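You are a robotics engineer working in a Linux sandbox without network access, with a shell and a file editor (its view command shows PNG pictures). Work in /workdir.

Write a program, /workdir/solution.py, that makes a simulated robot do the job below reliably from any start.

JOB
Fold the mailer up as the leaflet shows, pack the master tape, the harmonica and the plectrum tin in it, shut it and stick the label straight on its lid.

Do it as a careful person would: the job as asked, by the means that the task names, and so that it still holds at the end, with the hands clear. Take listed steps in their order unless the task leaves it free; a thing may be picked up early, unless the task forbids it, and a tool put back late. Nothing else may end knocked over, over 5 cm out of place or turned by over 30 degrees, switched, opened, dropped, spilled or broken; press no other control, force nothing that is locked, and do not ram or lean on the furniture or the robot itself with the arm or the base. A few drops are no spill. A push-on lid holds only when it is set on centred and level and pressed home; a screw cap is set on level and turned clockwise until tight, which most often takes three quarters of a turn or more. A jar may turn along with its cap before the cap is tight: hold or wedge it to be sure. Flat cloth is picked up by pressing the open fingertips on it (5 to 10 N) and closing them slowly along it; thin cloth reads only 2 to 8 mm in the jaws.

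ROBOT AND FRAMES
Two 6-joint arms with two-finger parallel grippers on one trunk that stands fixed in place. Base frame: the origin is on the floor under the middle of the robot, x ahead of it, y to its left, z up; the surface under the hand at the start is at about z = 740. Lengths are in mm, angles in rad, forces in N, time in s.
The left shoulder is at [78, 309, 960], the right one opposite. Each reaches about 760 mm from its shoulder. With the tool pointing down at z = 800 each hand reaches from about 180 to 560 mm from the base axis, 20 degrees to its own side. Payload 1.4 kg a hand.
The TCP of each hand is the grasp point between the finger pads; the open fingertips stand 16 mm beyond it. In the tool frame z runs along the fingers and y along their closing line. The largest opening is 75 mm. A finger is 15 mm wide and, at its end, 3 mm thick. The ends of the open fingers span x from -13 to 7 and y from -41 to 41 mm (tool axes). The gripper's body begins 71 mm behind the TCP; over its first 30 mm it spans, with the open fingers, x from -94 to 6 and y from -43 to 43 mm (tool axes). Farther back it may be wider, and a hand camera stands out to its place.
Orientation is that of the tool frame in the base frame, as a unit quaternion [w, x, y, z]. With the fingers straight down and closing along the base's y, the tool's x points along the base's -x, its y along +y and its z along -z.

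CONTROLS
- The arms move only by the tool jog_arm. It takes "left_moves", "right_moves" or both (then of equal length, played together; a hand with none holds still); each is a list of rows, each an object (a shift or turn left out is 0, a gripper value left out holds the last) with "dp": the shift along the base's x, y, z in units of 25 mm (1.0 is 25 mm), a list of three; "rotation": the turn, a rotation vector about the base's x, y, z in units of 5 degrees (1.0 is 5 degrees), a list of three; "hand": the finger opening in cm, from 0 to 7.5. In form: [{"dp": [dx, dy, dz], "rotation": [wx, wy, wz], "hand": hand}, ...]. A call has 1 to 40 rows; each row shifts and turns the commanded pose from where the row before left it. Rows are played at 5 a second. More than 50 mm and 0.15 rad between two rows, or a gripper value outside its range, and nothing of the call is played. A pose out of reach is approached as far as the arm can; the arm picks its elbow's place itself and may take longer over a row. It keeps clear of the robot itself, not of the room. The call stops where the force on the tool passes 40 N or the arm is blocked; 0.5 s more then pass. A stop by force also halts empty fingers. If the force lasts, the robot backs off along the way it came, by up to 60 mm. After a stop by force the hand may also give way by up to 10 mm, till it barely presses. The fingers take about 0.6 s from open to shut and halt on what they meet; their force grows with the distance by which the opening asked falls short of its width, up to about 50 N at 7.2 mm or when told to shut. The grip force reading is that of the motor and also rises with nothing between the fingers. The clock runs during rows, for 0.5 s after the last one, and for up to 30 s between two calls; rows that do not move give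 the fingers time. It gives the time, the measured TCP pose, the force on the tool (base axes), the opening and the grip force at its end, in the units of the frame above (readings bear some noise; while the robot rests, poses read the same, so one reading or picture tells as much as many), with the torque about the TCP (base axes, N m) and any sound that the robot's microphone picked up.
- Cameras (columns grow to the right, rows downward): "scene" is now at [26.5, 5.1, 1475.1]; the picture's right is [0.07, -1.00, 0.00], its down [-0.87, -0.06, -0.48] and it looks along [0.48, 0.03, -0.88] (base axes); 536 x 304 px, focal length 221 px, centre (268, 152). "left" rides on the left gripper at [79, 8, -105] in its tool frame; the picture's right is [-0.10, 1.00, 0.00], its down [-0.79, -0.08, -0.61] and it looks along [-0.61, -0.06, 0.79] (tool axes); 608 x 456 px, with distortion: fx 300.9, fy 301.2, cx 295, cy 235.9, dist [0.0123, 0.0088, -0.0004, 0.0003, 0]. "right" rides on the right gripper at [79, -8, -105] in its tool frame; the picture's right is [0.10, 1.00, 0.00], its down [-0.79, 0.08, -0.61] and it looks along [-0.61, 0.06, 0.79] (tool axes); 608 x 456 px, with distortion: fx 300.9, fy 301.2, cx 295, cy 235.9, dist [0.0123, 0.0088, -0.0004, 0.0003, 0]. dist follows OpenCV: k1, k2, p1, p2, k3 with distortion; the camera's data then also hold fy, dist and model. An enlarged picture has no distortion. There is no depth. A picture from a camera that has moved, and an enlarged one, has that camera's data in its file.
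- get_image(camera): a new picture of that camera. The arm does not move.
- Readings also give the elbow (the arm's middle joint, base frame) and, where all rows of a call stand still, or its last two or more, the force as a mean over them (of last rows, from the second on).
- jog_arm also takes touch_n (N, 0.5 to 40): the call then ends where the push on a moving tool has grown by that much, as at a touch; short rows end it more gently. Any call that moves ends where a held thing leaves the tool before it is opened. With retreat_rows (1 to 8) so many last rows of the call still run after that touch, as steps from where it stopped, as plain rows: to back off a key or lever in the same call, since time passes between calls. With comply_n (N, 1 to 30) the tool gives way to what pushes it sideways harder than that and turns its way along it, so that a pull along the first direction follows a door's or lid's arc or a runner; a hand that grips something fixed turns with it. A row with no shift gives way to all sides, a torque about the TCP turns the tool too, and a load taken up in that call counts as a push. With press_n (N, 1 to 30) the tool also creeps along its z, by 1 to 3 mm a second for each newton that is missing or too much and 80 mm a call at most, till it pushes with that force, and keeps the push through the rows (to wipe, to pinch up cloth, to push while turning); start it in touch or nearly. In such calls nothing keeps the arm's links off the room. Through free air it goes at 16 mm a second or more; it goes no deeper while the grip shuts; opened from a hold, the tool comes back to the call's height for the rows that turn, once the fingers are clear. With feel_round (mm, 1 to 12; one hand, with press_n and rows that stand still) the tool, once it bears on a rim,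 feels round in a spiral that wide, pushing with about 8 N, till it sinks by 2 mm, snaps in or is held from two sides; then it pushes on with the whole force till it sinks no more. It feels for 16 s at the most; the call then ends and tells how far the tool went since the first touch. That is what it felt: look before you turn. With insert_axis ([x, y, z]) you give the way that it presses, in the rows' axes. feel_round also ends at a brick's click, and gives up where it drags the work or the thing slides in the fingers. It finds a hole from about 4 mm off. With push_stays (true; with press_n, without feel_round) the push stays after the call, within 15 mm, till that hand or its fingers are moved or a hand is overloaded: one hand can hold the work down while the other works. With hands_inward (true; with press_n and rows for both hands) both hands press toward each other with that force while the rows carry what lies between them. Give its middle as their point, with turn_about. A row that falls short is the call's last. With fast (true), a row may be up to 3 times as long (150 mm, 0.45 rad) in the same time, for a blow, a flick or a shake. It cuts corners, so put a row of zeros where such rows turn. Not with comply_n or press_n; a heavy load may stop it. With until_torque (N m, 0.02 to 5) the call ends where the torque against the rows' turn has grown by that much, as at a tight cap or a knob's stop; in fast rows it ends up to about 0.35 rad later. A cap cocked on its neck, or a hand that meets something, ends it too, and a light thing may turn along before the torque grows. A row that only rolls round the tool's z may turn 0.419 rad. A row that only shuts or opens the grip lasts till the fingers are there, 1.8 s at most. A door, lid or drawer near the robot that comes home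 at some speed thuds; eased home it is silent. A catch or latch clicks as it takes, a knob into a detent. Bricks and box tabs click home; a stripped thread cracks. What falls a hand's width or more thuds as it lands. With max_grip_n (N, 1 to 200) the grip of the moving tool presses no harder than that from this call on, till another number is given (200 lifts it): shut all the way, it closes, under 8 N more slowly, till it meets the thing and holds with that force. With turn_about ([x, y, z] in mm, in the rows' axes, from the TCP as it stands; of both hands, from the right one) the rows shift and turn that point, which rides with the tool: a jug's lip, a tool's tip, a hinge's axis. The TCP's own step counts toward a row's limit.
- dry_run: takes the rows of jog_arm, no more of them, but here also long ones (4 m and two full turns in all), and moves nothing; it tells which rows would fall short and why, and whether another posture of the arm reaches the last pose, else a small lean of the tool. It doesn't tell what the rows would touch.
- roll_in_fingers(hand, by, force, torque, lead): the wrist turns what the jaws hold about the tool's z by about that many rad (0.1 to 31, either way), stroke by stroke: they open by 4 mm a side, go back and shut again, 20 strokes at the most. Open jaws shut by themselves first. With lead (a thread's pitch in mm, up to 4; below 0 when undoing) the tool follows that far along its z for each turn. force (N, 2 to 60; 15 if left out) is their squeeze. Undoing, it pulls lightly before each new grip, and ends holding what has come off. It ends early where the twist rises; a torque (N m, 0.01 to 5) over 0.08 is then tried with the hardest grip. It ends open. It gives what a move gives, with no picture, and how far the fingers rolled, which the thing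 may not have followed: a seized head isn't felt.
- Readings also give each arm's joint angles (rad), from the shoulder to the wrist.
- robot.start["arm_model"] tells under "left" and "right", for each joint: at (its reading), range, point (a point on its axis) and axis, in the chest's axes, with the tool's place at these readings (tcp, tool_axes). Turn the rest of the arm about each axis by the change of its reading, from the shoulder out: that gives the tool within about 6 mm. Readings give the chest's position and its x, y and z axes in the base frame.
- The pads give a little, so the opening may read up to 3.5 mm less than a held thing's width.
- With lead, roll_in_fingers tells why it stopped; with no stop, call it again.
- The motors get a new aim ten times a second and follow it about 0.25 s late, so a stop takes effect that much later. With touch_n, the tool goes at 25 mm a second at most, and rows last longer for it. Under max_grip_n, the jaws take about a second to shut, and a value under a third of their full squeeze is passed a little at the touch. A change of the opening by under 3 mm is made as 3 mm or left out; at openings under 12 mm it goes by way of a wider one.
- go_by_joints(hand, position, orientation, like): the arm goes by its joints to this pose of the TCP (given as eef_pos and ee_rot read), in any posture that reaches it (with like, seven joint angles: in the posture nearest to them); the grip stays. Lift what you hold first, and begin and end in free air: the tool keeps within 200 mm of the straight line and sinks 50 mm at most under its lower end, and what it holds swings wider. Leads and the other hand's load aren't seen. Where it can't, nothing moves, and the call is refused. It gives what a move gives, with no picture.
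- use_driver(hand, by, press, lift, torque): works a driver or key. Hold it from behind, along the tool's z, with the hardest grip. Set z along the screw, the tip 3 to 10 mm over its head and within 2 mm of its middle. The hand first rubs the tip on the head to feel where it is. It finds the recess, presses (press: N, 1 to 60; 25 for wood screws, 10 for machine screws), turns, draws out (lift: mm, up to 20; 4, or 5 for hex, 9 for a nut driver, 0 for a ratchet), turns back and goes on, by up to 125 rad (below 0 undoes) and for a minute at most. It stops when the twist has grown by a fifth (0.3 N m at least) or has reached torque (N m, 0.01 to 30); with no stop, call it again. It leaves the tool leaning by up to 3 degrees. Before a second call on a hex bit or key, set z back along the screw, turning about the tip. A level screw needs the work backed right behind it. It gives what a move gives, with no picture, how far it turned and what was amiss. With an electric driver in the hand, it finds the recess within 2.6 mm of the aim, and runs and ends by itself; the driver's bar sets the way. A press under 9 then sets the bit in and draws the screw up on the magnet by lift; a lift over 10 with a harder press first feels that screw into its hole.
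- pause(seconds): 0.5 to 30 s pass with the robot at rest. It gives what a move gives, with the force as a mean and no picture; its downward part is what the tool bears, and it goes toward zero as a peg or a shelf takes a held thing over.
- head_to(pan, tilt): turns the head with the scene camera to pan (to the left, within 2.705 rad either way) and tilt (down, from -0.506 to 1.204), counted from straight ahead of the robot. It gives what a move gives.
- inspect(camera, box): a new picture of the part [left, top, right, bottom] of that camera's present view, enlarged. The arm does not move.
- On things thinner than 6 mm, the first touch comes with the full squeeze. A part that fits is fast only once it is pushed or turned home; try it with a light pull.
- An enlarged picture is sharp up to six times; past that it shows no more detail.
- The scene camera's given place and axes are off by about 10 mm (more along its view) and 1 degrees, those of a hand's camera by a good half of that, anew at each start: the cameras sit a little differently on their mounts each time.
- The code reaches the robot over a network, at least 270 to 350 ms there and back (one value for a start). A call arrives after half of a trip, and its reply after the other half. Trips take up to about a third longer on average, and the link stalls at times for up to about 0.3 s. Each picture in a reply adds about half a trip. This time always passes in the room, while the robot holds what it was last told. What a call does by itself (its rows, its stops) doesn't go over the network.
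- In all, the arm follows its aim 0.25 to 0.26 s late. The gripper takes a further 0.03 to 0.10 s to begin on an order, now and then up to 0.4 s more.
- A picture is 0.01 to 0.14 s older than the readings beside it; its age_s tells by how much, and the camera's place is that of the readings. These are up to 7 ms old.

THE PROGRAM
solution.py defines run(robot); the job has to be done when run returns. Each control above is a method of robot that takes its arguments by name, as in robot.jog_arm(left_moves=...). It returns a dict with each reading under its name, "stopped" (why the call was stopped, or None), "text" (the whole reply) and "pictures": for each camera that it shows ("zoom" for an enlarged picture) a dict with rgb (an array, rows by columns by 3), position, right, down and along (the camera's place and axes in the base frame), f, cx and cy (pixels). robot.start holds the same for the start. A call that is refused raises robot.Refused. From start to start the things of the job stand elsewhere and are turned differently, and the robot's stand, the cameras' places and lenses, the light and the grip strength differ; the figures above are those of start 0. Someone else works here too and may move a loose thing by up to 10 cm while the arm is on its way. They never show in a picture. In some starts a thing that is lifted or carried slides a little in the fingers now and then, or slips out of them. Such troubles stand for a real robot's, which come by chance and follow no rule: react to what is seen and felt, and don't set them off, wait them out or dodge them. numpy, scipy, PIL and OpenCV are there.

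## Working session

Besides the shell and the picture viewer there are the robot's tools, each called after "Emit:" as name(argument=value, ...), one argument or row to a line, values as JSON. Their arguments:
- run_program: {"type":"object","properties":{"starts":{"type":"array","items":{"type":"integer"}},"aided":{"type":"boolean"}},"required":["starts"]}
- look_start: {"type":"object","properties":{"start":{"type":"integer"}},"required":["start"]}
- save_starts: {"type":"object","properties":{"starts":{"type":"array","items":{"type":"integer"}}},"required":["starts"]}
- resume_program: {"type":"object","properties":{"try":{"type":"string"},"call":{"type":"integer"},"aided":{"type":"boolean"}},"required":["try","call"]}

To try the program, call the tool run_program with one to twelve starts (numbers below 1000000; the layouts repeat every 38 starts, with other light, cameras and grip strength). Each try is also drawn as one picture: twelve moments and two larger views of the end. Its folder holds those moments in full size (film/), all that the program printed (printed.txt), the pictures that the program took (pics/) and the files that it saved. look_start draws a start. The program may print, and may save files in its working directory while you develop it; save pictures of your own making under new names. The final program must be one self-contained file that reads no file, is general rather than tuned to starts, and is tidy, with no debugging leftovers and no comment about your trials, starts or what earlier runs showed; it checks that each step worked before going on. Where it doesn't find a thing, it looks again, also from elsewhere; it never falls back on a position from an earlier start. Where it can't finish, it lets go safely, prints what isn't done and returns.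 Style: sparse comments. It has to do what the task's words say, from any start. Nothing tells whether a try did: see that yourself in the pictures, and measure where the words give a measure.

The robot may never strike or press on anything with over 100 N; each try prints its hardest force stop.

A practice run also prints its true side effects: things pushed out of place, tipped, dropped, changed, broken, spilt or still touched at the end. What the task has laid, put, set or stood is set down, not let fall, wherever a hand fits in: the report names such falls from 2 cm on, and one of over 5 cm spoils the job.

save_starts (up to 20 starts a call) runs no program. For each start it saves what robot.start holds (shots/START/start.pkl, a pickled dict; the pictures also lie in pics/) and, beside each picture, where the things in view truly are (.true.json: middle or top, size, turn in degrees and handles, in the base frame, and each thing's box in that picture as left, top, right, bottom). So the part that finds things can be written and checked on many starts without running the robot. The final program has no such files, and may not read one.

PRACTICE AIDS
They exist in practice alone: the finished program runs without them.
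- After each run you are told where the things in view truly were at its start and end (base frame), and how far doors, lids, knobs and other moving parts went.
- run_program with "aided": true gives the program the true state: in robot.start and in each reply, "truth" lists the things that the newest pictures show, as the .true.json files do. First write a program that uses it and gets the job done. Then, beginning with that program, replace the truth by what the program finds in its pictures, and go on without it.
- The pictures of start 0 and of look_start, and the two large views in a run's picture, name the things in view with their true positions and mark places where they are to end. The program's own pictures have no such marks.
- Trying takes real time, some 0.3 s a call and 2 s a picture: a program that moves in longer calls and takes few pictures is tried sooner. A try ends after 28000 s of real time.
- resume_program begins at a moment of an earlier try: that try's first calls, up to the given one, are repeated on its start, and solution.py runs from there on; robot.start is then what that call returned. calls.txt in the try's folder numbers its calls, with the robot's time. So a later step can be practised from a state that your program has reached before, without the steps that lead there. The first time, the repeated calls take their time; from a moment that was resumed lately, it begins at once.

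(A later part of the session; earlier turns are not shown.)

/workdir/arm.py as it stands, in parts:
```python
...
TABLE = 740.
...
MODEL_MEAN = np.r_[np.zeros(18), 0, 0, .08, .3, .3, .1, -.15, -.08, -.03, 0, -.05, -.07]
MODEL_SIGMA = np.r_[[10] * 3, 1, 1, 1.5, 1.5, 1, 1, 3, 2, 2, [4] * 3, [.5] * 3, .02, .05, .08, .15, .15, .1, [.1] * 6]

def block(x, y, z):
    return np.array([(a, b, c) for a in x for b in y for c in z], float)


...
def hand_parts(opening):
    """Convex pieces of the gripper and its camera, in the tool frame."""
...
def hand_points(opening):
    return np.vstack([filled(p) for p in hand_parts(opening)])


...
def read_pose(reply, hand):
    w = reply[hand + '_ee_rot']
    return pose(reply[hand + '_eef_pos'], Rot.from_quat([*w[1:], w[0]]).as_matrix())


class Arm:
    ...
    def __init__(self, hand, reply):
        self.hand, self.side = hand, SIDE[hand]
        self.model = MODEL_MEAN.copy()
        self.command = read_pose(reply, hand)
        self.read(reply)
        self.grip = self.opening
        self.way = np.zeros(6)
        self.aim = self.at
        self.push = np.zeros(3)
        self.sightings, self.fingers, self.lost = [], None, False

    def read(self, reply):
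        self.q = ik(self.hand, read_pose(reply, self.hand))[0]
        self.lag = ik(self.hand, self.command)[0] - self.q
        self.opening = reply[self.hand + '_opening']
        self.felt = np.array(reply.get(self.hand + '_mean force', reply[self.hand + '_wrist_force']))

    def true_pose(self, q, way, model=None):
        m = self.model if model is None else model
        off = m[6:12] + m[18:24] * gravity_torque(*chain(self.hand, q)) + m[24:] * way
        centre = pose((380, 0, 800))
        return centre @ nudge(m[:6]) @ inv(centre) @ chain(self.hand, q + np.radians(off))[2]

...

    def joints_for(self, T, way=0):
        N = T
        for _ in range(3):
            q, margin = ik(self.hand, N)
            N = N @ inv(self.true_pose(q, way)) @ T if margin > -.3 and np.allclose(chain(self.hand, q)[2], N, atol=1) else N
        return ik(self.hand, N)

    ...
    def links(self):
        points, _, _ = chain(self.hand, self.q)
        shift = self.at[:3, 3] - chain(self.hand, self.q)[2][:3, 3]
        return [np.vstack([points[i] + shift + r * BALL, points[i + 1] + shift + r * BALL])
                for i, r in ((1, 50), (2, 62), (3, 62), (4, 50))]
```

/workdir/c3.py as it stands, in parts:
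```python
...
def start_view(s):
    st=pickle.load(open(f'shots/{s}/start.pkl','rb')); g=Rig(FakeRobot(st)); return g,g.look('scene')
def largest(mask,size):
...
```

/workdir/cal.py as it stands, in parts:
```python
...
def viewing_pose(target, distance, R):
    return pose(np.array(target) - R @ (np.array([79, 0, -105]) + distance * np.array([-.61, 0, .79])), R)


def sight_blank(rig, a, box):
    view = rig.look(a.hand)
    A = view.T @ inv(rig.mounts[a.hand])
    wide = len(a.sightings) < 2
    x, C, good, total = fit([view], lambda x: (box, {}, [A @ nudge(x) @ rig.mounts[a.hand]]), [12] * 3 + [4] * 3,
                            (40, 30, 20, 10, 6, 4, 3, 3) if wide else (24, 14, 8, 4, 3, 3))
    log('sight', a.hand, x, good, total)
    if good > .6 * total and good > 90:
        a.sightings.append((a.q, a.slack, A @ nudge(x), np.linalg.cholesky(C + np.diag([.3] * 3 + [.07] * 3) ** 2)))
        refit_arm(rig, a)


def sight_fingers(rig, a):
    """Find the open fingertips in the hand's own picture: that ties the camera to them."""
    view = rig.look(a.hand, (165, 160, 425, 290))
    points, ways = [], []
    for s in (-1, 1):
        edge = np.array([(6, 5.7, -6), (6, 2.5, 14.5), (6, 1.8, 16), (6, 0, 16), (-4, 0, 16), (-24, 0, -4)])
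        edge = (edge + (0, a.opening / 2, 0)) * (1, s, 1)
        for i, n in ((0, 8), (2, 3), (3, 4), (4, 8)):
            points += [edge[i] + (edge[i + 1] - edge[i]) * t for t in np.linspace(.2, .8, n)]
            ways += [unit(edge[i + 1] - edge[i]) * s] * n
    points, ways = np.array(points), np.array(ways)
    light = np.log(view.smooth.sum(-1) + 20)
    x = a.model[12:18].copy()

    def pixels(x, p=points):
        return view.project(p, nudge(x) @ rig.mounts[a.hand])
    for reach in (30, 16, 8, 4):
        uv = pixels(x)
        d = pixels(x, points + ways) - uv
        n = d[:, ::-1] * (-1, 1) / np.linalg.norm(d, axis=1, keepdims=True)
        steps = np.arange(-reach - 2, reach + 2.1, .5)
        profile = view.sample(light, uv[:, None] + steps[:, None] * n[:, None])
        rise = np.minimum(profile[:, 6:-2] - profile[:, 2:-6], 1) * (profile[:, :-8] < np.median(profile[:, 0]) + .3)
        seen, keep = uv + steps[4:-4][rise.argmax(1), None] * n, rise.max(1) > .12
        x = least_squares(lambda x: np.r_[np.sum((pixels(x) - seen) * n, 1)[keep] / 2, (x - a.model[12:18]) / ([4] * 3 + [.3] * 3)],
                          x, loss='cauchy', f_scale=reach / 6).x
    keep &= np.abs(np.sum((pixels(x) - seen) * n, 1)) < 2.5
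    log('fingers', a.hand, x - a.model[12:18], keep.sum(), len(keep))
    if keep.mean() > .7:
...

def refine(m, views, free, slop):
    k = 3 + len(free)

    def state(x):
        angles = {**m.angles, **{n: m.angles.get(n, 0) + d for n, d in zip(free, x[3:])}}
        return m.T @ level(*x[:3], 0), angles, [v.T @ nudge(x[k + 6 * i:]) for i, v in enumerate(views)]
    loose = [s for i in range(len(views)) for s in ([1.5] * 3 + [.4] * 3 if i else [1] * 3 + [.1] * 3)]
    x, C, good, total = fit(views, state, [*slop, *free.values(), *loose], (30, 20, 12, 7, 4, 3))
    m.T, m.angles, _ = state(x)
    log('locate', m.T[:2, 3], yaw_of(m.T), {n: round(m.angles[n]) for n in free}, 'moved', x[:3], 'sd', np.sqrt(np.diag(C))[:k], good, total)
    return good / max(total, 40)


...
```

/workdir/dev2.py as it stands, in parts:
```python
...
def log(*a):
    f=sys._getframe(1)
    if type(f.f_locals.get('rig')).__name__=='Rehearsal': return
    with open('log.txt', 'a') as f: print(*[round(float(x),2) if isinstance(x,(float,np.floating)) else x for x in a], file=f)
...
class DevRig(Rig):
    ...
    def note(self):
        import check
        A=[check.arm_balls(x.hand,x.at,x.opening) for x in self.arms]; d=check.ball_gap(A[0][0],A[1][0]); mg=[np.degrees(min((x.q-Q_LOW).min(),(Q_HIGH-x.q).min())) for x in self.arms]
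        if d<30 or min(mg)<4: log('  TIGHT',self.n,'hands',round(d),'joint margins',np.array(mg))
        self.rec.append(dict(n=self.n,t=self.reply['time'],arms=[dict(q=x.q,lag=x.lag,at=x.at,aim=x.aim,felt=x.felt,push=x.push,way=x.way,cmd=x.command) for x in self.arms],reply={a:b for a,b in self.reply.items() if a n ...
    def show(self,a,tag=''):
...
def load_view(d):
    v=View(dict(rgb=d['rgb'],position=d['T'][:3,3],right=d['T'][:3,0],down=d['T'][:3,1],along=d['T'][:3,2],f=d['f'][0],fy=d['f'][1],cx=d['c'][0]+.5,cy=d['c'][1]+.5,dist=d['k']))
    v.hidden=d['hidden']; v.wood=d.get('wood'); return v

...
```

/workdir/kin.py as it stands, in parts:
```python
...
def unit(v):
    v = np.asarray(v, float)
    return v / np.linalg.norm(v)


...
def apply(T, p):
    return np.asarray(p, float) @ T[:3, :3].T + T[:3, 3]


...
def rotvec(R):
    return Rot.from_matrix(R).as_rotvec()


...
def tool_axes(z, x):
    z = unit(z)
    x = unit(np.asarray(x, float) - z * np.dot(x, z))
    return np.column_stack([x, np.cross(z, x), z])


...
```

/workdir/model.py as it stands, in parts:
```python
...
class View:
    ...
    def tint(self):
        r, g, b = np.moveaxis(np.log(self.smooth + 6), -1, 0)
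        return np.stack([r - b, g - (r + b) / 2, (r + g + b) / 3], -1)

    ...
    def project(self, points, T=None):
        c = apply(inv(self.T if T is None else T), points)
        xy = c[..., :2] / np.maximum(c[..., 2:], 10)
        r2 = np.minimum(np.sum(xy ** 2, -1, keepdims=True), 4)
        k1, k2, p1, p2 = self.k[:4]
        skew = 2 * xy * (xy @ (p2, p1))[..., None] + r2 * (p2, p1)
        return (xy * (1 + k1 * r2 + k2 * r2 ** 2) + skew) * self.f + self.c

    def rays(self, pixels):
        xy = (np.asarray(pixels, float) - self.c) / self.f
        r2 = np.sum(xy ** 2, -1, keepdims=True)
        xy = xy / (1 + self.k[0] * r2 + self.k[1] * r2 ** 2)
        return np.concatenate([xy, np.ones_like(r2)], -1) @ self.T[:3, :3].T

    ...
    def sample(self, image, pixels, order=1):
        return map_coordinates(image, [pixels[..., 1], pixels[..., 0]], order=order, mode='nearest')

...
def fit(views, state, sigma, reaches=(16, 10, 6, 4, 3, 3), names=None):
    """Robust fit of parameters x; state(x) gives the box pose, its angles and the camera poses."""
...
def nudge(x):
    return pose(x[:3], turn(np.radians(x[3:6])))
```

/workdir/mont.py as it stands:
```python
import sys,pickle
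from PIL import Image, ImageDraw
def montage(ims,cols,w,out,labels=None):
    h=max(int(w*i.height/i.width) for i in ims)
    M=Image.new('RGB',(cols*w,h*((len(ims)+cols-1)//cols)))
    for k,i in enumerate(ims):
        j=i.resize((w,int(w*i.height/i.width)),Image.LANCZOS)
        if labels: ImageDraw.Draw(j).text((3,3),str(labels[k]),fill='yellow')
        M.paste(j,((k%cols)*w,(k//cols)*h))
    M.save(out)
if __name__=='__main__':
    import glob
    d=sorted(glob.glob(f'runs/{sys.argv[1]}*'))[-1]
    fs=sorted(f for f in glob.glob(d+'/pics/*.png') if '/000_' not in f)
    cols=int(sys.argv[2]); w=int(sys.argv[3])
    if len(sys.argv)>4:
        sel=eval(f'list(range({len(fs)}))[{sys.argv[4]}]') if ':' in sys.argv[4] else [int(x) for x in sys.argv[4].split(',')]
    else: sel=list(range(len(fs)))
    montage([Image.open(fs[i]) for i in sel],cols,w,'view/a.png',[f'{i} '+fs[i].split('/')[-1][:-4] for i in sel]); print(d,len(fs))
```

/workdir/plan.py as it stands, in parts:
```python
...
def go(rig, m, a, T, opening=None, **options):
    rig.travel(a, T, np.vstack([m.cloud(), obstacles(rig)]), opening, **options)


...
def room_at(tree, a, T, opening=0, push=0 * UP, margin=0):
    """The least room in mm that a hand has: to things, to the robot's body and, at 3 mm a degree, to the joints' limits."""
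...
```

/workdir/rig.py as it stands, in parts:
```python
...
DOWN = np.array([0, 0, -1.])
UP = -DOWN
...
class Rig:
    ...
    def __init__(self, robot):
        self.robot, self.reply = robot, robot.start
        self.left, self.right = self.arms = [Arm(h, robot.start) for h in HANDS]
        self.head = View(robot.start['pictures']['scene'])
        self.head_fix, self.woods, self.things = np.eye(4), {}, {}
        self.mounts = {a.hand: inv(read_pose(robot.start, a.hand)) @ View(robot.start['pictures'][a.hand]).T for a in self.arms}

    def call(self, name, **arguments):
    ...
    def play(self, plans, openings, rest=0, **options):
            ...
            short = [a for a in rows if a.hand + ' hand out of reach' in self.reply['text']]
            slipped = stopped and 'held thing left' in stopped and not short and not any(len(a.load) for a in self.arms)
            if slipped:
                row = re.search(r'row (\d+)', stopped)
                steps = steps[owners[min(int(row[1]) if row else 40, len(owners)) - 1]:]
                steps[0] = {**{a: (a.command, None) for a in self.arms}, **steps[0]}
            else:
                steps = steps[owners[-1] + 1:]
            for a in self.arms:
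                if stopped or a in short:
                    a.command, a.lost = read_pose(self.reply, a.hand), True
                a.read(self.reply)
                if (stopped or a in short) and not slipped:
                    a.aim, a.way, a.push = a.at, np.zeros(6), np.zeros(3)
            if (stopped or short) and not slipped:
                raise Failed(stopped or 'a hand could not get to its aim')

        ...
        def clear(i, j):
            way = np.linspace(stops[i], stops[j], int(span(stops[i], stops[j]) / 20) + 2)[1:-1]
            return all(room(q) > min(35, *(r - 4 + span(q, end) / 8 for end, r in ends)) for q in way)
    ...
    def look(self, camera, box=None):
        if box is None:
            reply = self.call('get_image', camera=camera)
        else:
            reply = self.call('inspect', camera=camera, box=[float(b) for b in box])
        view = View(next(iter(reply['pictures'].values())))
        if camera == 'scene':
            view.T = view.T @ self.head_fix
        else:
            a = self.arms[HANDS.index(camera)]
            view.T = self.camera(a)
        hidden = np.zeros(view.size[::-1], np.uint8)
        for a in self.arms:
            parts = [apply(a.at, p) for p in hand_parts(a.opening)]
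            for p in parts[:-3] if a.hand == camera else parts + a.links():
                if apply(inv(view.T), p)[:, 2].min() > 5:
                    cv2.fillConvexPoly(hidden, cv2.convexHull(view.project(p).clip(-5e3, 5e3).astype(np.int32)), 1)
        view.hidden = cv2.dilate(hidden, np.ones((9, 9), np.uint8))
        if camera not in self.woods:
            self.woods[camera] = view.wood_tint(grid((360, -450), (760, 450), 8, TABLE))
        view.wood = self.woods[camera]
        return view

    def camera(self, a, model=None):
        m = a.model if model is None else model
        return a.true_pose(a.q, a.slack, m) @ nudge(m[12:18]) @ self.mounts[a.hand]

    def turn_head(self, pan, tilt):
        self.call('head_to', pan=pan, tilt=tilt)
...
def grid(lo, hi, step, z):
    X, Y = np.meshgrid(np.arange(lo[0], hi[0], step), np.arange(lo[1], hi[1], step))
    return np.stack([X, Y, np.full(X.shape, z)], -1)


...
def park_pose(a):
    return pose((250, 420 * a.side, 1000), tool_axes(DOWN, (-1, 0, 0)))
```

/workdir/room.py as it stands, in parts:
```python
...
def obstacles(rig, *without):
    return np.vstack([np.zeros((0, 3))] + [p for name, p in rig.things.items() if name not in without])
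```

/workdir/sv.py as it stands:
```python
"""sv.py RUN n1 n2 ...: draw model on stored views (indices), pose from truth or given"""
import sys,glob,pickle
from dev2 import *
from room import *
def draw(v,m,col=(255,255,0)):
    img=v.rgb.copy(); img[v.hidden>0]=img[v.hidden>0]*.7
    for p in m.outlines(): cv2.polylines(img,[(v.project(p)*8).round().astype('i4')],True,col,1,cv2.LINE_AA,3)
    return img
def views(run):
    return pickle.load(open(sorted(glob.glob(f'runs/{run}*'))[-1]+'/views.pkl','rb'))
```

View /workdir/view/a.png

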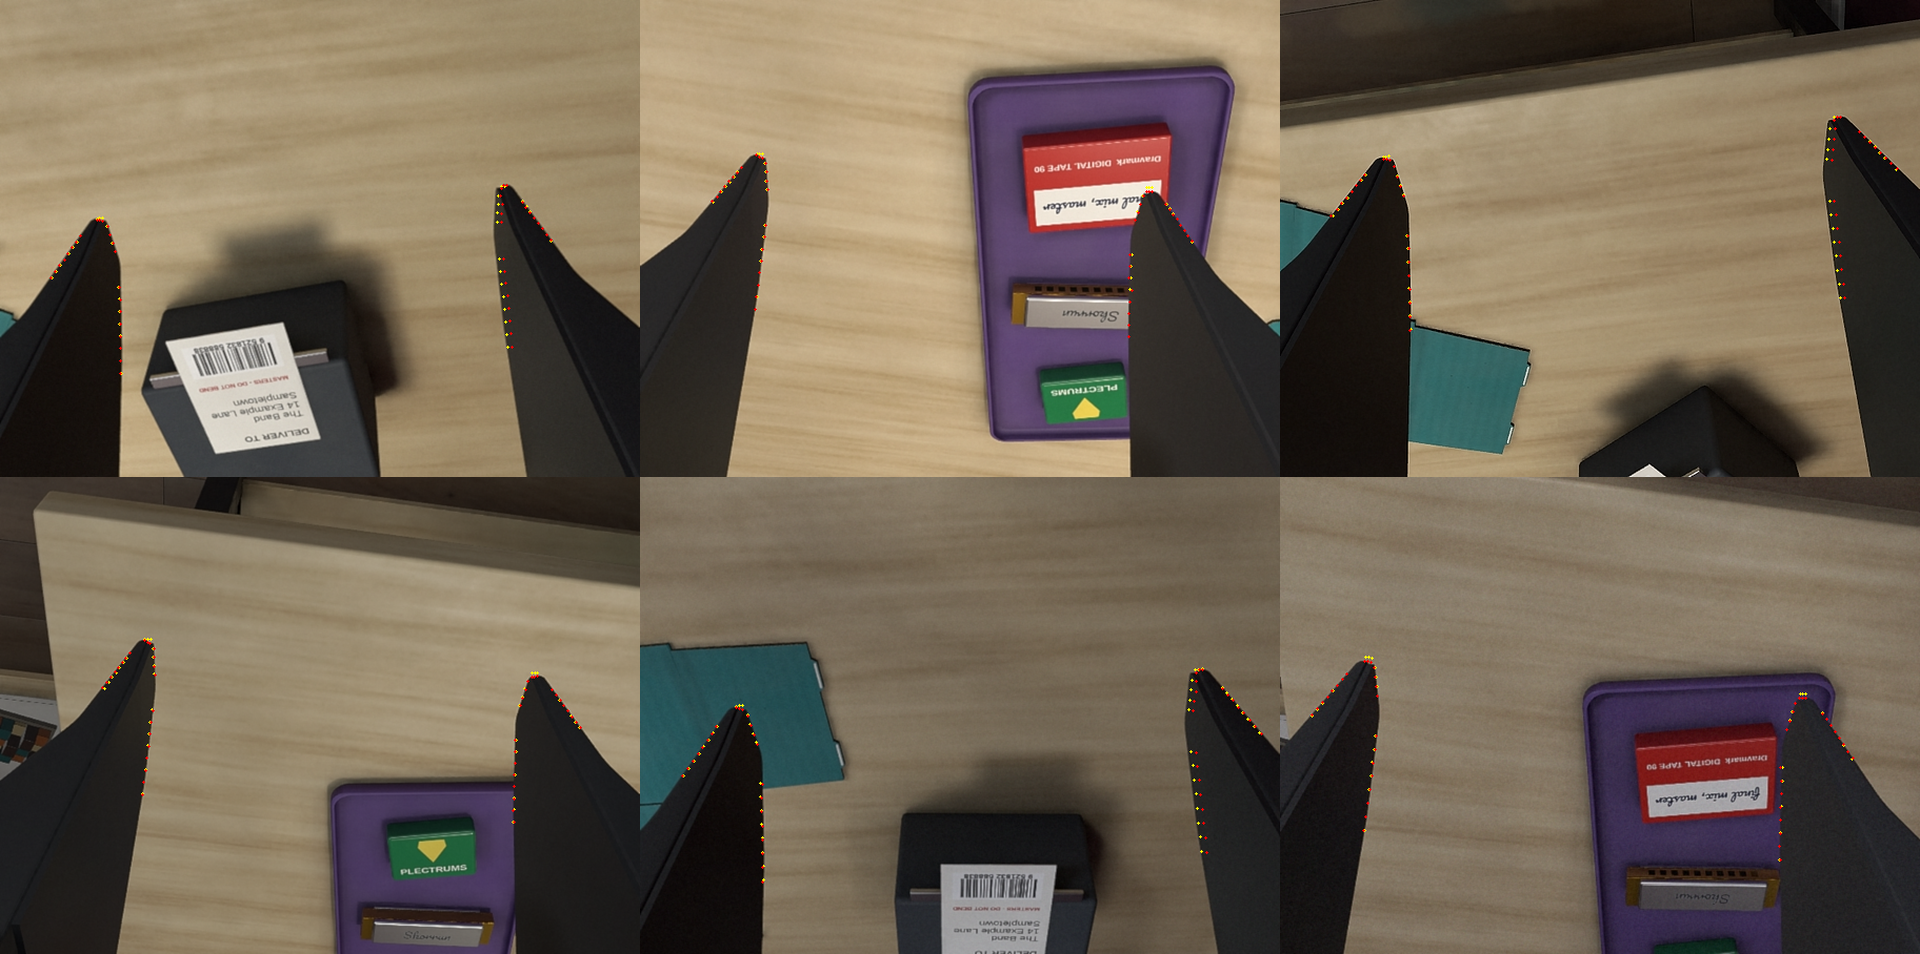

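```bash
cd /workdir; cat > f1.py <<'EOF'
from sv import *
from mont import *
import json
data=[]
for s in (0,2,5,12,20,26):
    st=pickle.load(open(f'shots/{s}/start.pkl','rb')); V=views(f'064_start{s}')
    for d in V:
        if d['cam']!='scene' and d['f'][0]>400:
            h=d['cam']; M=inv(read_pose(st,h))@View(st['pictures'][h]).T
            data.append((s,h,load_view(d),M,d['arms'][HANDS.index(h)][1]))
def outline(edge,opening,counts):
    P,W=[],[]
    for s in(-1,1):
        e=(np.array(edge,float)+(0,opening/2,0))*(1,s,1)
        for i,n in counts:
            P+=[e[i]+(e[i+1]-e[i])*t for t in np.linspace(.2,.8,n)]; W+=[unit(e[i+1]-e[i])*s]*n
    return np.array(P),np.array(W)
EDGE0=[(6,5.7,-6),(6,2.5,14.5),(5.7,1.8,15.5),(5.7,0,15.5),(-4,0,16),(-24,0,-4)]; CNT=((0,8),(2,3),(3,4),(4,8))
def fitf(view,M,points,ways,reaches=(36,24,14,8,4,4)):
    light=np.log(view.smooth.sum(-1)+20); x=np.zeros(6); sig=np.array([4,4,10]+[.5]*3)
    px=lambda x,p=points: view.project(p,M@nudge(x*sig))
    for reach in reaches:
        uv=px(x); d=px(x,points+ways)-uv; n=d[:,::-1]*(-1,1)/np.linalg.norm(d,axis=1,keepdims=True)
        steps=np.arange(-reach-2,reach+2.1,.5); prof=view.sample(light,uv[:,None]+steps[:,None]*n[:,None])
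        rise=np.minimum(prof[:,6:-2]-prof[:,2:-6],1)*(prof[:,:-8]<view.wood[2]+np.log(3)-.35)
        seen,keep=uv+steps[4:-4][rise.argmax(1),None]*n,rise.max(1)>.12
        for _ in range(3):
            e=np.sum((px(x)-seen)*n,1); w=keep/(1+(e/(reach/2))**2)/2
            x=least_squares(lambda x:np.r_[np.sum((px(x)-seen)*n,1)*w,x],x).x
    return x*sig,px(x),seen,n,keep
if __name__=='__main__':
    ims=[];E=[]
    for s,h,v,M,o in data:
        P,W=outline(EDGE0,o,CNT); x,uv,seen,n,keep=fitf(v,M,P,W); e=np.sum((uv-seen)*n,1); E.append(e)
        print(s,h[0],o,x,(keep&(np.abs(e)<2.5)).sum(),np.round(e[[0,7,9,11,14,15,22,23,30,32,34,37,38,45]]),v.f,v.c)
        if s in(0,12,26):
            img=v.rgb.copy()
            for p,q in zip(uv,seen): cv2.circle(img,tuple(p.round().astype(int)),1,(255,255,0),-1); cv2.circle(img,tuple(q.round().astype(int)),1,(255,0,0),-1)
            ims.append(Image.fromarray(img))
    print(np.median(E[::2],0).reshape(2,-1)); print(np.median(E[1::2],0).reshape(2,-1))
    montage(ims,3,640,'view/a.png')
EOF
python3 f1.py; for s in 0 2 26; do cat shots/$s/pics/000_left.json; echo; done
```

```text
0 l 75.1 [ 3.  -2.1 -1.7  0.3  0.2  0.1] 46 [-0.  1.  0. -1. -0. -1.  1. -1. -0.  2. -0.  0. -0.  1.] [705.5 705.5] [303.5 252. ]
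0 r 75.1 [ 1.   2.3 -4.9  0.1  0.  -0.4] 44 [-1.  0.  1. -0. -0. -1.  1. -1.  1.  2. -1. -0. -2.  1.] [705.5 705.5] [303.5 252. ]
2 l 75.0 [-1.2 -4.8 15.2  0.4  0.1  0. ] 43 [-1.  0.  1. -0.  0. -1.  1. -1.  0.  3. -0.  0. -1.  1.] [705.5 705.5] [303.5 252. ]
2 r 75.0 [ 2.5 -3.8 10.3  0.3  0.  -0. ] 39 [-1.  0.  3. -0.  1. -1.  1. -0. -0.  3. -0.  0. -2.  1.] [705.5 705.5] [303.5 252. ]
5 l 75.0 [-3.1  0.9  9.1  0.2 -0.1  0.4] 46 [-1.  1.  0. -0.  0. -1.  1. -1.  0.  2. -0.  1. -1.  0.] [705.5 705.5] [303.5 252. ]
5 r 75.0 [-0.6 -0.6  2.2  0.2 -0.1 -0.2] 42 [-1. -0.  2. -0.  0. -0.  1. -1. -0.  3.  0.  1. -1.  1.] [705.5 705.5] [303.5 252. ]
12 l 75.0 [-1.4  7.6 12.5 -0.  -0.   0.1] 44 [-1.  1.  1. -0.  0. -1.  1. -2.  0.  3. -0.  0. -1.  0.] [705.5 705.5] [303.5 252. ]
12 r 75.0 [-2.9  1.5 -5.7  0.1 -0.2 -0.4] 44 [-1.  0.  1. -1. -0. -1.  0. -0.  1.  2.  0.  1. -1.  1.] [705.5 705.5] [303.5 252. ]
20 l 75.0 [ 1.4  0.9  2.6  0.2  0.1 -0. ] 44 [-1.  1.  0. -1.  1. -1.  1. -1.  1.  2. -1. -0. -1.  1.] [705.5 705.5] [303.5 252. ]
20 r 75.0 [2.4 0.  3.8 0.2 0.1 0.1] 43 [-1.  0.  3. -0.  0. -1.  0. -0.  0.  2. -0.  0. -1.  1.] [705.5 705.5] [303.5 252. ]
26 l 75.0 [-1.5 -4.5 15.5  0.4  0.   0. ] 44 [-1.  0.  1. -1.  0. -2.  1. -1.  0.  3. -0. -0. -1.  1.] [705.5 705.5] [303.5 252. ]
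26 r 75.0 [ 2.  -4.  10.2  0.3  0.  -0. ] 41 [-1.  0.  3. -1.  0. -1.  1. -0. -0.  2. -0.  0. -2.  1.] [705.5 705.5] [303.5 252. ]
[[-0.6 -0.5 -0.1  0.   0.   0.   0.2  0.5 -0.   0.7  2.2 -0.5 -0.3 -0.   0.2 -1.2 -0.5 -0.5 -0.  -0.   0.5  1.   1.5]
 [-0.9 -0.5 -0.5 -0.5 -0.5  0.   0.   0.   0.1  2.4  2.8 -0.3 -0.5 -0.   0.2 -0.6 -0.6 -0.5 -0.1 -0.3 -0.3 -0.   0.9]]
[[-0.9 -0.9 -0.5 -0.4 -0.5 -0.   0.   0.1  0.7  2.5  2.7 -0.4 -0.3 -0.1  0.2 -1.  -0.9 -0.6 -0.6 -0.5 -0.1  0.1  0.5]
 [-0.4 -0.4 -0.3 -0.1 -0.1  0.   0.   0.   0.6  2.3  2.6 -0.2  0.1  0.1  0.4 -1.3 -0.6 -0.5 -0.5 -0.5 -0.   0.   0.6]]
{"position": [204.3, 435.0, 1058.7], "right": [0.0886, 0.9961, 0.0009], "down": [0.7982, -0.0715, 0.5981], "along": [0.5958, -0.0523, -0.8014], "f": 300.9, "cx": 295.0, "cy": 235.9, "fy": 301.2, "dist": [0.0123, 0.0088, -0.0004, 0.0003, 0], "model": "radial", "age_s": 0.07}
{"position": [236.3, 113.5, 1059.8], "right": [0.108, 0.9941, -0.0101], "down": [0.7889, -0.0796, 0.6094], "along": [0.605, -0.0737, -0.7928], "f": 300.9, "cx": 295.0, "cy": 235.9, "fy": 301.2, "dist": [0.0123, 0.0088, -0.0004, 0.0003, 0], "model": "radial", "age_s": 0.038}
{"position": [193.5, 457.5, 1120.0], "right": [0.087, 0.9961, 0.0123], "down": [0.7903, -0.0765, 0.6079], "along": [0.6065, -0.0432, -0.7939], "f": 300.9, "cx": 295.0, "cy": 235.9, "fy": 301.2, "dist": [0.0123, 0.0088, -0.0004, 0.0003, 0], "model": "radial", "age_s": 0.12}
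```

```bash
cd /workdir; mkdir -p bak2; cp *.py bak2/; python3 - <<'EOF'
import re
def sub(f,a,b,n=1):
    s=open(f).read(); assert s.count(a)>=1,(f,a); open(f,'w').write(s.replace(a,b) if n==0 else s.replace(a,b,n))
# camera mount lives in the arm, its error in the camera's own frame
sub('arm.py',"[4] * 3, [.5] * 3, .02","4, 4, 10, [.5] * 3, .02")
sub('arm.py',"        self.read(reply)\n        self.grip","        self.mount = inv(self.command) @ View(reply['pictures'][hand]).T\n        self.read(reply)\n        self.grip")
sub('arm.py',"    def joints_for(","""    def lens(self, model=None):
        return self.mount @ nudge((self.model if model is None else model)[12:18])

    def joints_for(""")
sub('rig.py',"        self.mounts = {a.hand: inv(read_pose(robot.start, a.hand)) @ View(robot.start['pictures'][a.hand]).T for a in self.arms}\n","")
sub('rig.py',"view.T = self.camera(a)","view.T = a.at @ a.lens()")
sub('rig.py',"""    def camera(self, a, model=None):
        m = a.model if model is None else model
        return a.true_pose(a.q, a.slack, m) @ nudge(m[12:18]) @ self.mounts[a.hand]

""","")
sub('rig.py',"""        for a in self.arms:
            parts = [apply(a.at, p) for p in hand_parts(a.opening)]
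            for p in parts[:-3] if a.hand == camera else parts + a.links():
                if apply(inv(view.T), p)[:, 2].min() > 5:
                    cv2.fillConvexPoly(hidden, cv2.convexHull(view.project(p).clip(-5e3, 5e3).astype(np.int32)), 1)
""","""        parts = [block((100, 168), (-350, 350), (TABLE, 855))] * (camera == 'scene')
        for a in self.arms:
            hand = [apply(a.at, p) for p in hand_parts(a.opening)]
            parts += hand[:-3] if a.hand == camera else hand + a.links()
        for p in parts:
            if apply(inv(view.T), p)[:, 2].min() > 5:
                cv2.fillConvexPoly(hidden, cv2.convexHull(view.project(p).clip(-5e3, 5e3).astype(np.int32)), 1)
""")
s=open('cal.py').read()
a=s.index('def sight_blank'); b=s.index('def refine(')
s=s[:a]+'''def sight_blank(rig, a, box):
    view = rig.look(a.hand)
    A = view.T @ inv(a.mount)
    x, C, good, total = fit([view], lambda x: (box, {}, [A @ nudge(x) @ a.mount]), [12] * 3 + [4] * 3,
                            (40, 30, 20, 10, 6, 4, 3, 3) if len(a.sightings) < 2 else (24, 14, 8, 4, 3, 3))
    log('sight', a.hand, x, good, total)
    if good > .6 * total and good > 90:
        a.sightings.append((a.q, a.slack, A @ nudge(x), np.linalg.cholesky(C + np.diag([.3] * 3 + [.07] * 3) ** 2)))
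        refit_arm(a)


def sight_fingers(rig, a):
    """Find the open fingertips in the hand's own picture: that ties the camera to them."""
    view = rig.look(a.hand, (165, 160, 425, 290))
    points, ways = [], []
    for s in (-1, 1):
        edge = (np.array([(6, 5.7, -6), (6, 2.5, 14.5), (6, 0, 16), (-4, 0, 16), (-24, 0, -4)]) + (0, a.opening / 2, 0)) * (1, s, 1)
        for i, n in ((0, 8), (2, 4), (3, 8)):
            points += [edge[i] + (edge[i + 1] - edge[i]) * t for t in np.linspace(.2, .8, n)]
            ways += [unit(edge[i + 1] - edge[i]) * s] * n
    points, ways = np.array(points), np.array(ways)
    light, x = np.log(view.smooth.mean(-1) + 6), np.zeros(6)

    def pixels(x, p=points):
        return view.project(p, a.mount @ nudge(x * MODEL_SIGMA[12:18]))

    def misses(x):
        return np.sum((pixels(x) - seen) * n, 1)
    for reach in (36, 24, 14, 8, 4, 4):
        uv = pixels(x)
        d = pixels(x, points + ways) - uv
        n = d[:, ::-1] * (-1, 1) / np.linalg.norm(d, axis=1, keepdims=True)
        steps = np.arange(-reach - 2, reach + 2.1, .5)
        profile = view.sample(light, uv[:, None] + steps[:, None] * n[:, None])
        rise = np.minimum(profile[:, 6:-2] - profile[:, 2:-6], 1) * (profile[:, :-8] < view.wood[2] - .35)
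        seen, keep = uv + steps[4:-4][rise.argmax(1), None] * n, rise.max(1) > .12
        for _ in range(3):
            weights = keep / (2 + 8 * (misses(x) / reach) ** 2)
            x = least_squares(lambda x: np.r_[misses(x) * weights, x], x).x
    keep &= np.abs(misses(x)) < 2.5
    log('fingers', a.hand, x * MODEL_SIGMA[12:18], keep.sum(), len(keep))
    if keep.mean() > .8:
        a.fingers = (view.f, view.c, points[keep], seen[keep], n[keep])
        a.model[12:18] = x * MODEL_SIGMA[12:18]


def refit_arm(a):
    def errors(y):
        m = MODEL_MEAN + y * MODEL_SIGMA
        out = [y]
        if a.fingers:
            f, c, points, seen, n = a.fingers
            p = apply(inv(a.lens(m)), points)
            out.append(np.sum((p[:, :2] / p[:, 2:] * f + c - seen) * n, 1) / 4)
        for q, way, seen, L in a.sightings:
            E = inv(seen) @ a.true_pose(q, way, m) @ a.lens(m) @ inv(a.mount)
            out.append(np.linalg.solve(L, np.r_[E[:3, 3], np.degrees(rotvec(E[:3, :3]))]))
        return np.concatenate(out)
    before = a.at
    result = least_squares(errors, (a.model - MODEL_MEAN) / MODEL_SIGMA, loss='soft_l1', f_scale=2.5, max_nfev=6)
    a.model = MODEL_MEAN + result.x * MODEL_SIGMA
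    a.aim = a.at @ inv(before) @ a.aim
    return result.cost


def calibrate_arm(rig, m, a):
    """Look at the flat blank from many postures and fit the arm's errors."""
    centre, tree = apply(m.T, (0, 30, 0)), cKDTree(obstacles(rig))
    away = unit(centre - (60, 300 * a.side, TABLE))
    a.sightings = []
    for lean, tilt, roll, distance in ((0, 0, 0, 300), (10, 30, -50, 240), (-35, 20, -80, 230), (-40, -30, 10, 200),
                                       (0, -35, 70, 230), (-25, 10, 95, 220), (5, 40, 30, 230), (-5, -10, -30, 190),
                                       (-45, 35, 40, 210), (-20, -35, -70, 230)):
        for shrink, short in sorted(product((1, .8, .6, .4), (0, 50, 100, 150, 200)), key=lambda o: o[1] / 240 - o[0]):
            R = rz(np.arctan2(away[1], away[0])) @ rot((0, 1, 0), lean * shrink) @ rot((1, 0, 0), tilt * shrink) @ rot(UP, roll * shrink)
            T = viewing_pose(centre - short * away, distance, R @ tool_axes(DOWN, (-1, 0, 0)))
            T[2, 3] += max(0, TABLE + 110 - apply(T, hand_points(0))[:, 2].min())
            if room_at(tree, a, T, margin=30) > 15 and (T[:3, :3] @ (-.61, 0, .79))[2] < -.55:
                go(rig, m, a, T, 0 if a.fingers else 75, rest=1)
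                if not a.fingers:
                    sight_fingers(rig, a)
                sight_blank(rig, a, m.T)
                break
    go(rig, m, a, park_pose(a), rest=1)
    log('arm', a.hand, len(a.sightings), refit_arm(a), a.model[:18])
    return len(a.sightings) >= 5


'''+s[b:]
open('cal.py','w').write(s)
EOF
cat > f2.py <<'EOF'
# refit run 064's arms with the new finger sighting, compare mount with and without it
from sv import *
import cal, plan
from cal import *
cal.log=lambda *a:None
for s in (0,2,5,12,20,26):
    st=pickle.load(open(f'shots/{s}/start.pkl','rb')); V=views(f'064_start{s}')
    f=glob.glob(f'runs/064_start{s}/cp_look_round.pkl')
    if not f: continue
    d,e=pickle.load(open(f[0],'rb'))
    for a in d['arms']:
        a.mount=d['mounts'][a.hand]; v=load_view([x for x in V if x['cam']==a.hand and x['f'][0]>400][0]); a.opening=75
        a.fingers=None; a.model=MODEL_MEAN.copy()
        for _ in range(4): c0=refit_arm(a)
        m0=a.model.copy()
        class G: look=staticmethod(lambda *a:v)
        sight_fingers(G,a); x=a.model[12:18].copy()
        for _ in range(4): c1=refit_arm(a)
        print(s,a.hand[0],len(a.sightings),'blank only',m0[12:18],round(c0,1),'fingers',x,'both',a.model[12:18],round(c1,1),a.model[:12])
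EOF
python3 f2.py
```

```text
0 l 9 blank only [ 2.9 -3.1 -0.6 -0.2 -0.  -0.1] 22.2 fingers [ 3.  -2.3 -1.4  0.2  0.2  0.1] both [ 4.2 -3.3 -1.1 -0.3 -0.3  0.2] 23.9 [21.9 -9.8 -4.   0.2 -0.8 -1.   0.1 -0.6 -1.1  3.2  1.1 -0.6]
0 r 9 blank only [ 1.   2.2 -4.4  0.3  0.  -0.2] 24.6 fingers [ 1.   2.2 -4.7  0.   0.  -0.4] both [ 0.9  2.9 -4.8  0.4  0.1 -0.2] 25.6 [ 7.8  1.3  0.9  0.1 -1.   0.1 -0.6 -0.7 -0.4 -0.2  1.2 -2.5]
2 l 9 blank only [-4.4  0.5  2.1  0.3  0.   0.1] 15.3 fingers [-1.2 -5.1 15.3  0.3  0.1  0.1] both [ 1.3 -3.6 14.1  0.8 -1.   0.5] 81.2 [-16.6   7.4   6.4   1.1  -0.2   0.3   0.4  -1.3   0.1  -3.8  -0.8   1.8]
2 r 9 blank only [-1.8 -0.6  5.2  0.2 -0.   0. ] 12.6 fingers [ 2.5 -3.9 10.3  0.2  0.  -0. ] both [ 6.4 -3.2  9.7  0.2 -1.6  0.8] 70.3 [ 1.2 -2.6  1.6  0.3  0.5  0.4 -0.  -0.9 -0.1  0.5  0.4 -1.7]
5 l 6 blank only [-3.6 -0.5  9.1 -0.4 -0.1  0.3] 12.6 fingers [-3.2  0.7  9.2  0.1 -0.   0.4] both [-2.7 -0.3  9.1 -0.4 -0.2  0.4] 13.5 [ -2.9 -11.4   2.1   0.4  -1.    0.5   1.2   0.5  -0.6  -2.3  -0.1  -3. ]
5 r 5 blank only [-0.4 -1.8  1.4 -0.2 -0.1 -0.3] 5.7 fingers [-0.7 -0.7  2.1  0.1 -0.1 -0.3] both [-0.7 -1.3  2.  -0.1 -0.1 -0.3] 6.9 [ -4.5 -14.6  -0.5  -0.3  -0.6   0.1  -0.9   0.1  -0.6  -0.4  -0.7  -2.7]
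```

```bash
cd /workdir; cat > f3.py <<'EOF'
from sv import *
import cal, plan
from cal import *
out=[]
cal.log=lambda *a:out.append(a)
for s in sorted(int(x) for x in os.listdir('shots') if x.isdigit()):
    st=pickle.load(open(f'shots/{s}/start.pkl','rb')); out.clear(); o=''
    for h in HANDS:
        a=Arm(h,st); v=View(st['pictures'][h]); T=v.T
        # emulate the zoom
        Z=View(dict(rgb=np.zeros((305,610,3),'u1'),position=T[:3,3],right=T[:3,0],down=T[:3,1],along=T[:3,2],f=705.5,cx=304,cy=152))
        uv=v.project(T[:3,3]+100*Z.rays(grid((0,0),(610,305),1,0)[...,:2])).astype('f4')
        Z=View(dict(rgb=cv2.remap(v.rgb,uv[...,0],uv[...,1],cv2.INTER_CUBIC),position=T[:3,3],right=T[:3,0],down=T[:3,1],along=T[:3,2],f=705.5,cx=304,cy=152))
        Z.wood=np.array([0,0,np.percentile(Z.tint[...,2],70)])
        class G: look=staticmethod(lambda *a:Z)
        sight_fingers(G,a); o+=f' | {a.opening} {a.mount[:3,3]} {out[-1][2]} {out[-1][3]}'
    print(s,o)
EOF
python3 f3.py
```

```text
0  | 75.1 [  79.2    7.8 -103.7] [ 3.1 -2.9 -1.2  0.2  0.1  0.1] 39 | 75.1 [  78.9   -7.8 -105.8] [ 0.9  1.7 -4.5  0.   0.1 -0.3] 38
1  | 74.9 [  78.9    7.8 -103.8] [-3.8  0.7  0.4  0.  -0.2  0.1] 39 | 74.9 [  78.9   -7.9 -105.5] [-1.9  0.5  4.1  0.1 -0.   0.2] 36
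2  | 74.9 [  79.     7.9 -103.7] [-4.2 -0.3  2.   0.1 -0.1  0.3] 40 | 74.9 [  79.2   -7.9 -105.6] [-1.7 -1.7  7.1  0.1  0.  -0. ] 37
3  | 75.0 [  78.9    7.9 -103.5] [ 7.6  4.  -0.8 -0.1  0.4  0.5] 40 | 75.0 [  79.    -8.1 -105.6] [ 4.5 -2.1  8.4  0.1  0.2  0.2] 40
4  | 75.0 [  79.7    8.1 -103.4] [ 1.9  4.2 -4.7 -0.   0.1  0.1] 40 | 75.0 [  79.    -7.4 -105.3] [-0.5  5.3 -8.2 -0.1 -0.1 -0.1] 38
5  | 75.0 [  79.3    7.6 -103.7] [-3.2  0.7  9.3  0.1 -0.1  0.3] 39 | 75.0 [  79.5   -7.9 -105.5] [-0.8 -1.1  2.7  0.1 -0.  -0.3] 40
6  | 75.0 [  79.5    7.4 -103.6] [ 0.2  2.4 -2.4 -0.  -0.2 -0.7] 40 | 75.0 [  79.2   -8.  -105.5] [-4.8  2.6 -5.6  0.  -0.3 -0. ] 39
7  | 75.0 [  79.1    8.1 -103.9] [-1.3  2.6  4.   0.1  0.   0.4] 40 | 75.0 [  79.    -7.6 -105.4] [-0.2  1.2  8.2  0.1 -0.   0.4] 40
8  | 75.2 [  79.5    7.7 -103.2] [-1.9  4.3 -2.6 -0.  -0.1 -0.2] 40 | 75.2 [  79.2   -7.3 -105.5] [-4.6  5.9  1.7 -0.1 -0.2 -0.6] 39
9  | 75.0 [  79.3    7.8 -103.8] [ 3.2  4.3 -1.3 -0.   0.2 -0. ] 40 | 75.0 [  79.5   -7.6 -105.3] [-3.2  1.6  2.4  0.  -0.2  0.1] 40
10  | 75.0 [  79.2    8.1 -103.7] [-1.4  3.2  6.7  0.  -0.   0.3] 40 | 75.0 [  79.    -7.7 -104.9] [-0.4  1.3  9.4  0.1 -0.1 -0.1] 39
11  | 74.9 [  79.     8.2 -103.8] [2.2 2.9 7.2 0.1 0.1 0.3] 39 | 74.9 [  78.9   -7.8 -105.7] [-1.3 -3.9 -9.1  0.2 -0.2  0. ] 40
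12  | 75.0 [  79.2    7.8 -103.3] [-1.5  7.5 12.6 -0.1  0.   0.2] 40 | 75.0 [  79.    -8.2 -105.3] [-2.8  0.9 -5.1  0.1 -0.3 -0.4] 32
13  | 75.0 [  79.2    7.8 -103.7] [4.5 1.1 6.4 0.1 0.1 0.1] 40 | 75.0 [  79.4   -7.7 -105.4] [-1.1  1.2 -4.8  0.1 -0.1 -0.2] 39
14  | 75.0 [  79.1    7.8 -103.7] [-2.7  1.3 10.   0.1 -0.1  0.1] 40 | 75.0 [  79.3   -8.4 -105.8] [-1.8 -0.  -1.9  0.1 -0.1  0.1] 37
15  | 74.9 [  79.2    7.6 -103.6] [ 0.6  5.8  1.7 -0.1  0.  -0.1] 38 | 74.9 [  79.4   -7.9 -105.7] [ 1.6 -4.   1.2  0.2  0.1 -0.1] 40
16  | 75.0 [  79.2    7.8 -103.6] [-0.3  0.7  7.8  0.1  0.1  0.4] 40 | 75.0 [  79.2   -7.6 -105.7] [-3.3 -3.3  3.6  0.2 -0.2 -0. ] 36
17  | 75.1 [  79.1    7.6 -103.6] [ 3.1  3.6  1.9 -0.   0.3  0.5] 40 | 75.1 [  79.5   -8.2 -105.4] [-3.   1.7  3.7 -0.  -0.1 -0.1] 36
18  | 75.0 [  79.5    7.8 -104. ] [ 3.8  0.9  9.9  0.1  0.2 -0.1] 40 | 75.0 [  79.1   -7.3 -105.4] [-3.4 -1.4  7.2  0.2 -0.1 -0. ] 40
19  | 75.0 [  78.9    8.  -103.6] [ 3.3  3.8 -3.  -0.   0.2  0.2] 40 | 75.0 [  79.    -8.1 -105.4] [ 3.9 -2.6 -8.3  0.1  0.3 -0. ] 22
20  | 75.0 [  79.3    8.3 -104. ] [1.4 0.5 3.  0.1 0.1 0.1] 40 | 75.0 [  79.4   -7.5 -105.2] [ 2.2 -0.6  4.1  0.1  0.2  0.2] 33
21  | 74.9 [  79.     7.6 -104.2] [-3.1 -0.7  3.8  0.2  0.1  0.4] 39 | 74.9 [  78.8   -8.1 -105.2] [ -1.   -3.6 -20.3   0.2   0.    0.1] 21
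22  | 75.0 [  79.3    7.8 -103.9] [-0.   5.7  3.6 -0.1  0.   0.2] 40 | 75.0 [  79.1   -7.4 -105.7] [  0.3  -2.1 -11.    0.2  -0.1  -0.3] 33
23  | 74.9 [  79.1    7.6 -104. ] [1.5 0.3 2.5 0.1 0.1 0.2] 38 | 74.9 [  79.    -8.  -105.7] [-0.2  0.9 -5.6  0.  -0.1  0.1] 36
24  | 74.9 [  78.9    7.6 -103.6] [-2.   1.5  0.9 -0.  -0.  -0.3] 38 | 74.9 [  78.8   -7.9 -105.5] [ 0.7 -8.1  6.8  0.4  0.1 -0.2] 36
25  | 75.1 [  79.5    7.6 -103.4] [  0.6   1.2 -12.3   0.1   0.    0.3] 40 | 75.1 [  79.4   -7.6 -105.8] [-3.5 -6.4 14.3  0.4 -0.2  0.1] 39
26  | 75.0 [  79.5    7.8 -103.7] [-1.6 -5.1 16.   0.3  0.1  0. ] 40 | 75.0 [  79.    -7.4 -105.6] [ 1.8 -4.5 10.7  0.2  0.1  0.1] 39
27  | 75.0 [  79.5    7.7 -103.5] [ 3.8  0.2 -5.6  0.1  0.2  0.2] 40 | 75.0 [  78.9   -7.4 -105.5] [-5.   1.3  0.2  0.1 -0.2 -0.1] 38
28  | 75.0 [  79.    8. -104.] [ 0.5 -1.1 10.2  0.2  0.1 -0.3] 39 | 75.0 [  78.8   -7.9 -105.4] [ 0.7 -4.1  0.9  0.2  0.1  0.5] 40
29  | 75.1 [  77.8    7.6 -101.2] [ 4.7 -0.6 -1.8  0.1  0.2 -0.3] 20 | 75.1 [  79.4   -7.7 -105.5] [-1.4  2.2  5.1 -0.   0.   0.1] 19
30  | 75.0 [  79.8    8.  -103.4] [-0.6 -5.1 -0.   0.3  0.1 -0.1] 40 | 75.0 [  78.9   -7.8 -105.7] [-3.   2.9  1.7  0.  -0.2  0.2] 39
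31  | 75.0 [  77.9    8.  -101.9] [  0.5  -0.2 -15.5   0.1   0.1   0.5] 40 | 75.0 [  79.4   -7.7 -105.6] [-0.6 -3.6  0.4  0.3 -0.2 -0.4] 40
32  | 75.0 [  78.2    7.6 -102.4] [ -0.3   4.7 -14.   -0.1   0.1  -0.1] 35 | 75.0 [  79.2   -8.1 -105.2] [-2.6 -3.4 -1.1  0.2 -0.1 -0.1] 35
33  | 74.9 [  79.3    7.6 -103.1] [-1.2  5.1  1.8 -0.1  0.  -0. ] 38 | 74.9 [  79.4   -7.5 -105.7] [ 3.7  0.2  0.8  0.1  0.2 -0.2] 31
34  | 75.0 [  81.8    8.  -101.3] [ 1.1 10.3  4.9 -0.2  0.  -0.1] 40 | 75.0 [  79.2   -7.3 -105.3] [-0.6 -1.1  9.6  0.1  0.   0.3] 32
35  | 74.9 [  79.5    7.9 -104. ] [-2.1  2.1  4.   0.   0.1  0.3] 34 | 74.9 [  79.1   -7.7 -105.6] [-0.6 -2.4 -5.1  0.2  0.   0.3] 40
36  | 75.0 [  79.2    7.7 -103.4] [-1.3  0.6 11.   0.1 -0.1  0.2] 40 | 75.0 [  79.8   -7.2 -105.7] [-2.8 -3.8  8.3  0.2 -0.2 -0.1] 33
37  | 75.0 [  79.2    8.  -103.3] [ 2.9 -2.6  7.6  0.3  0.1  0.1] 40 | 75.0 [  79.1   -7.5 -105.7] [-3.2  3.9 -3.2 -0.1 -0.2  0.1] 21
38  | 75.0 [  79.     7.9 -103.8] [-1.9  3.  -4.5  0.   0.1  0.4] 40 | 75.0 [  79.2   -7.7 -105.4] [ 6.6 -6.8 -3.5  0.3  0.2 -0. ] 36
39  | 75.0 [  79.4    7.6 -103.7] [-0.6  4.4 -4.6 -0.   0.   0.1] 40 | 75.0 [  79.6   -7.7 -105.4] [ 2.3  2.9  3.6  0.   0.1 -0.1] 31
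```

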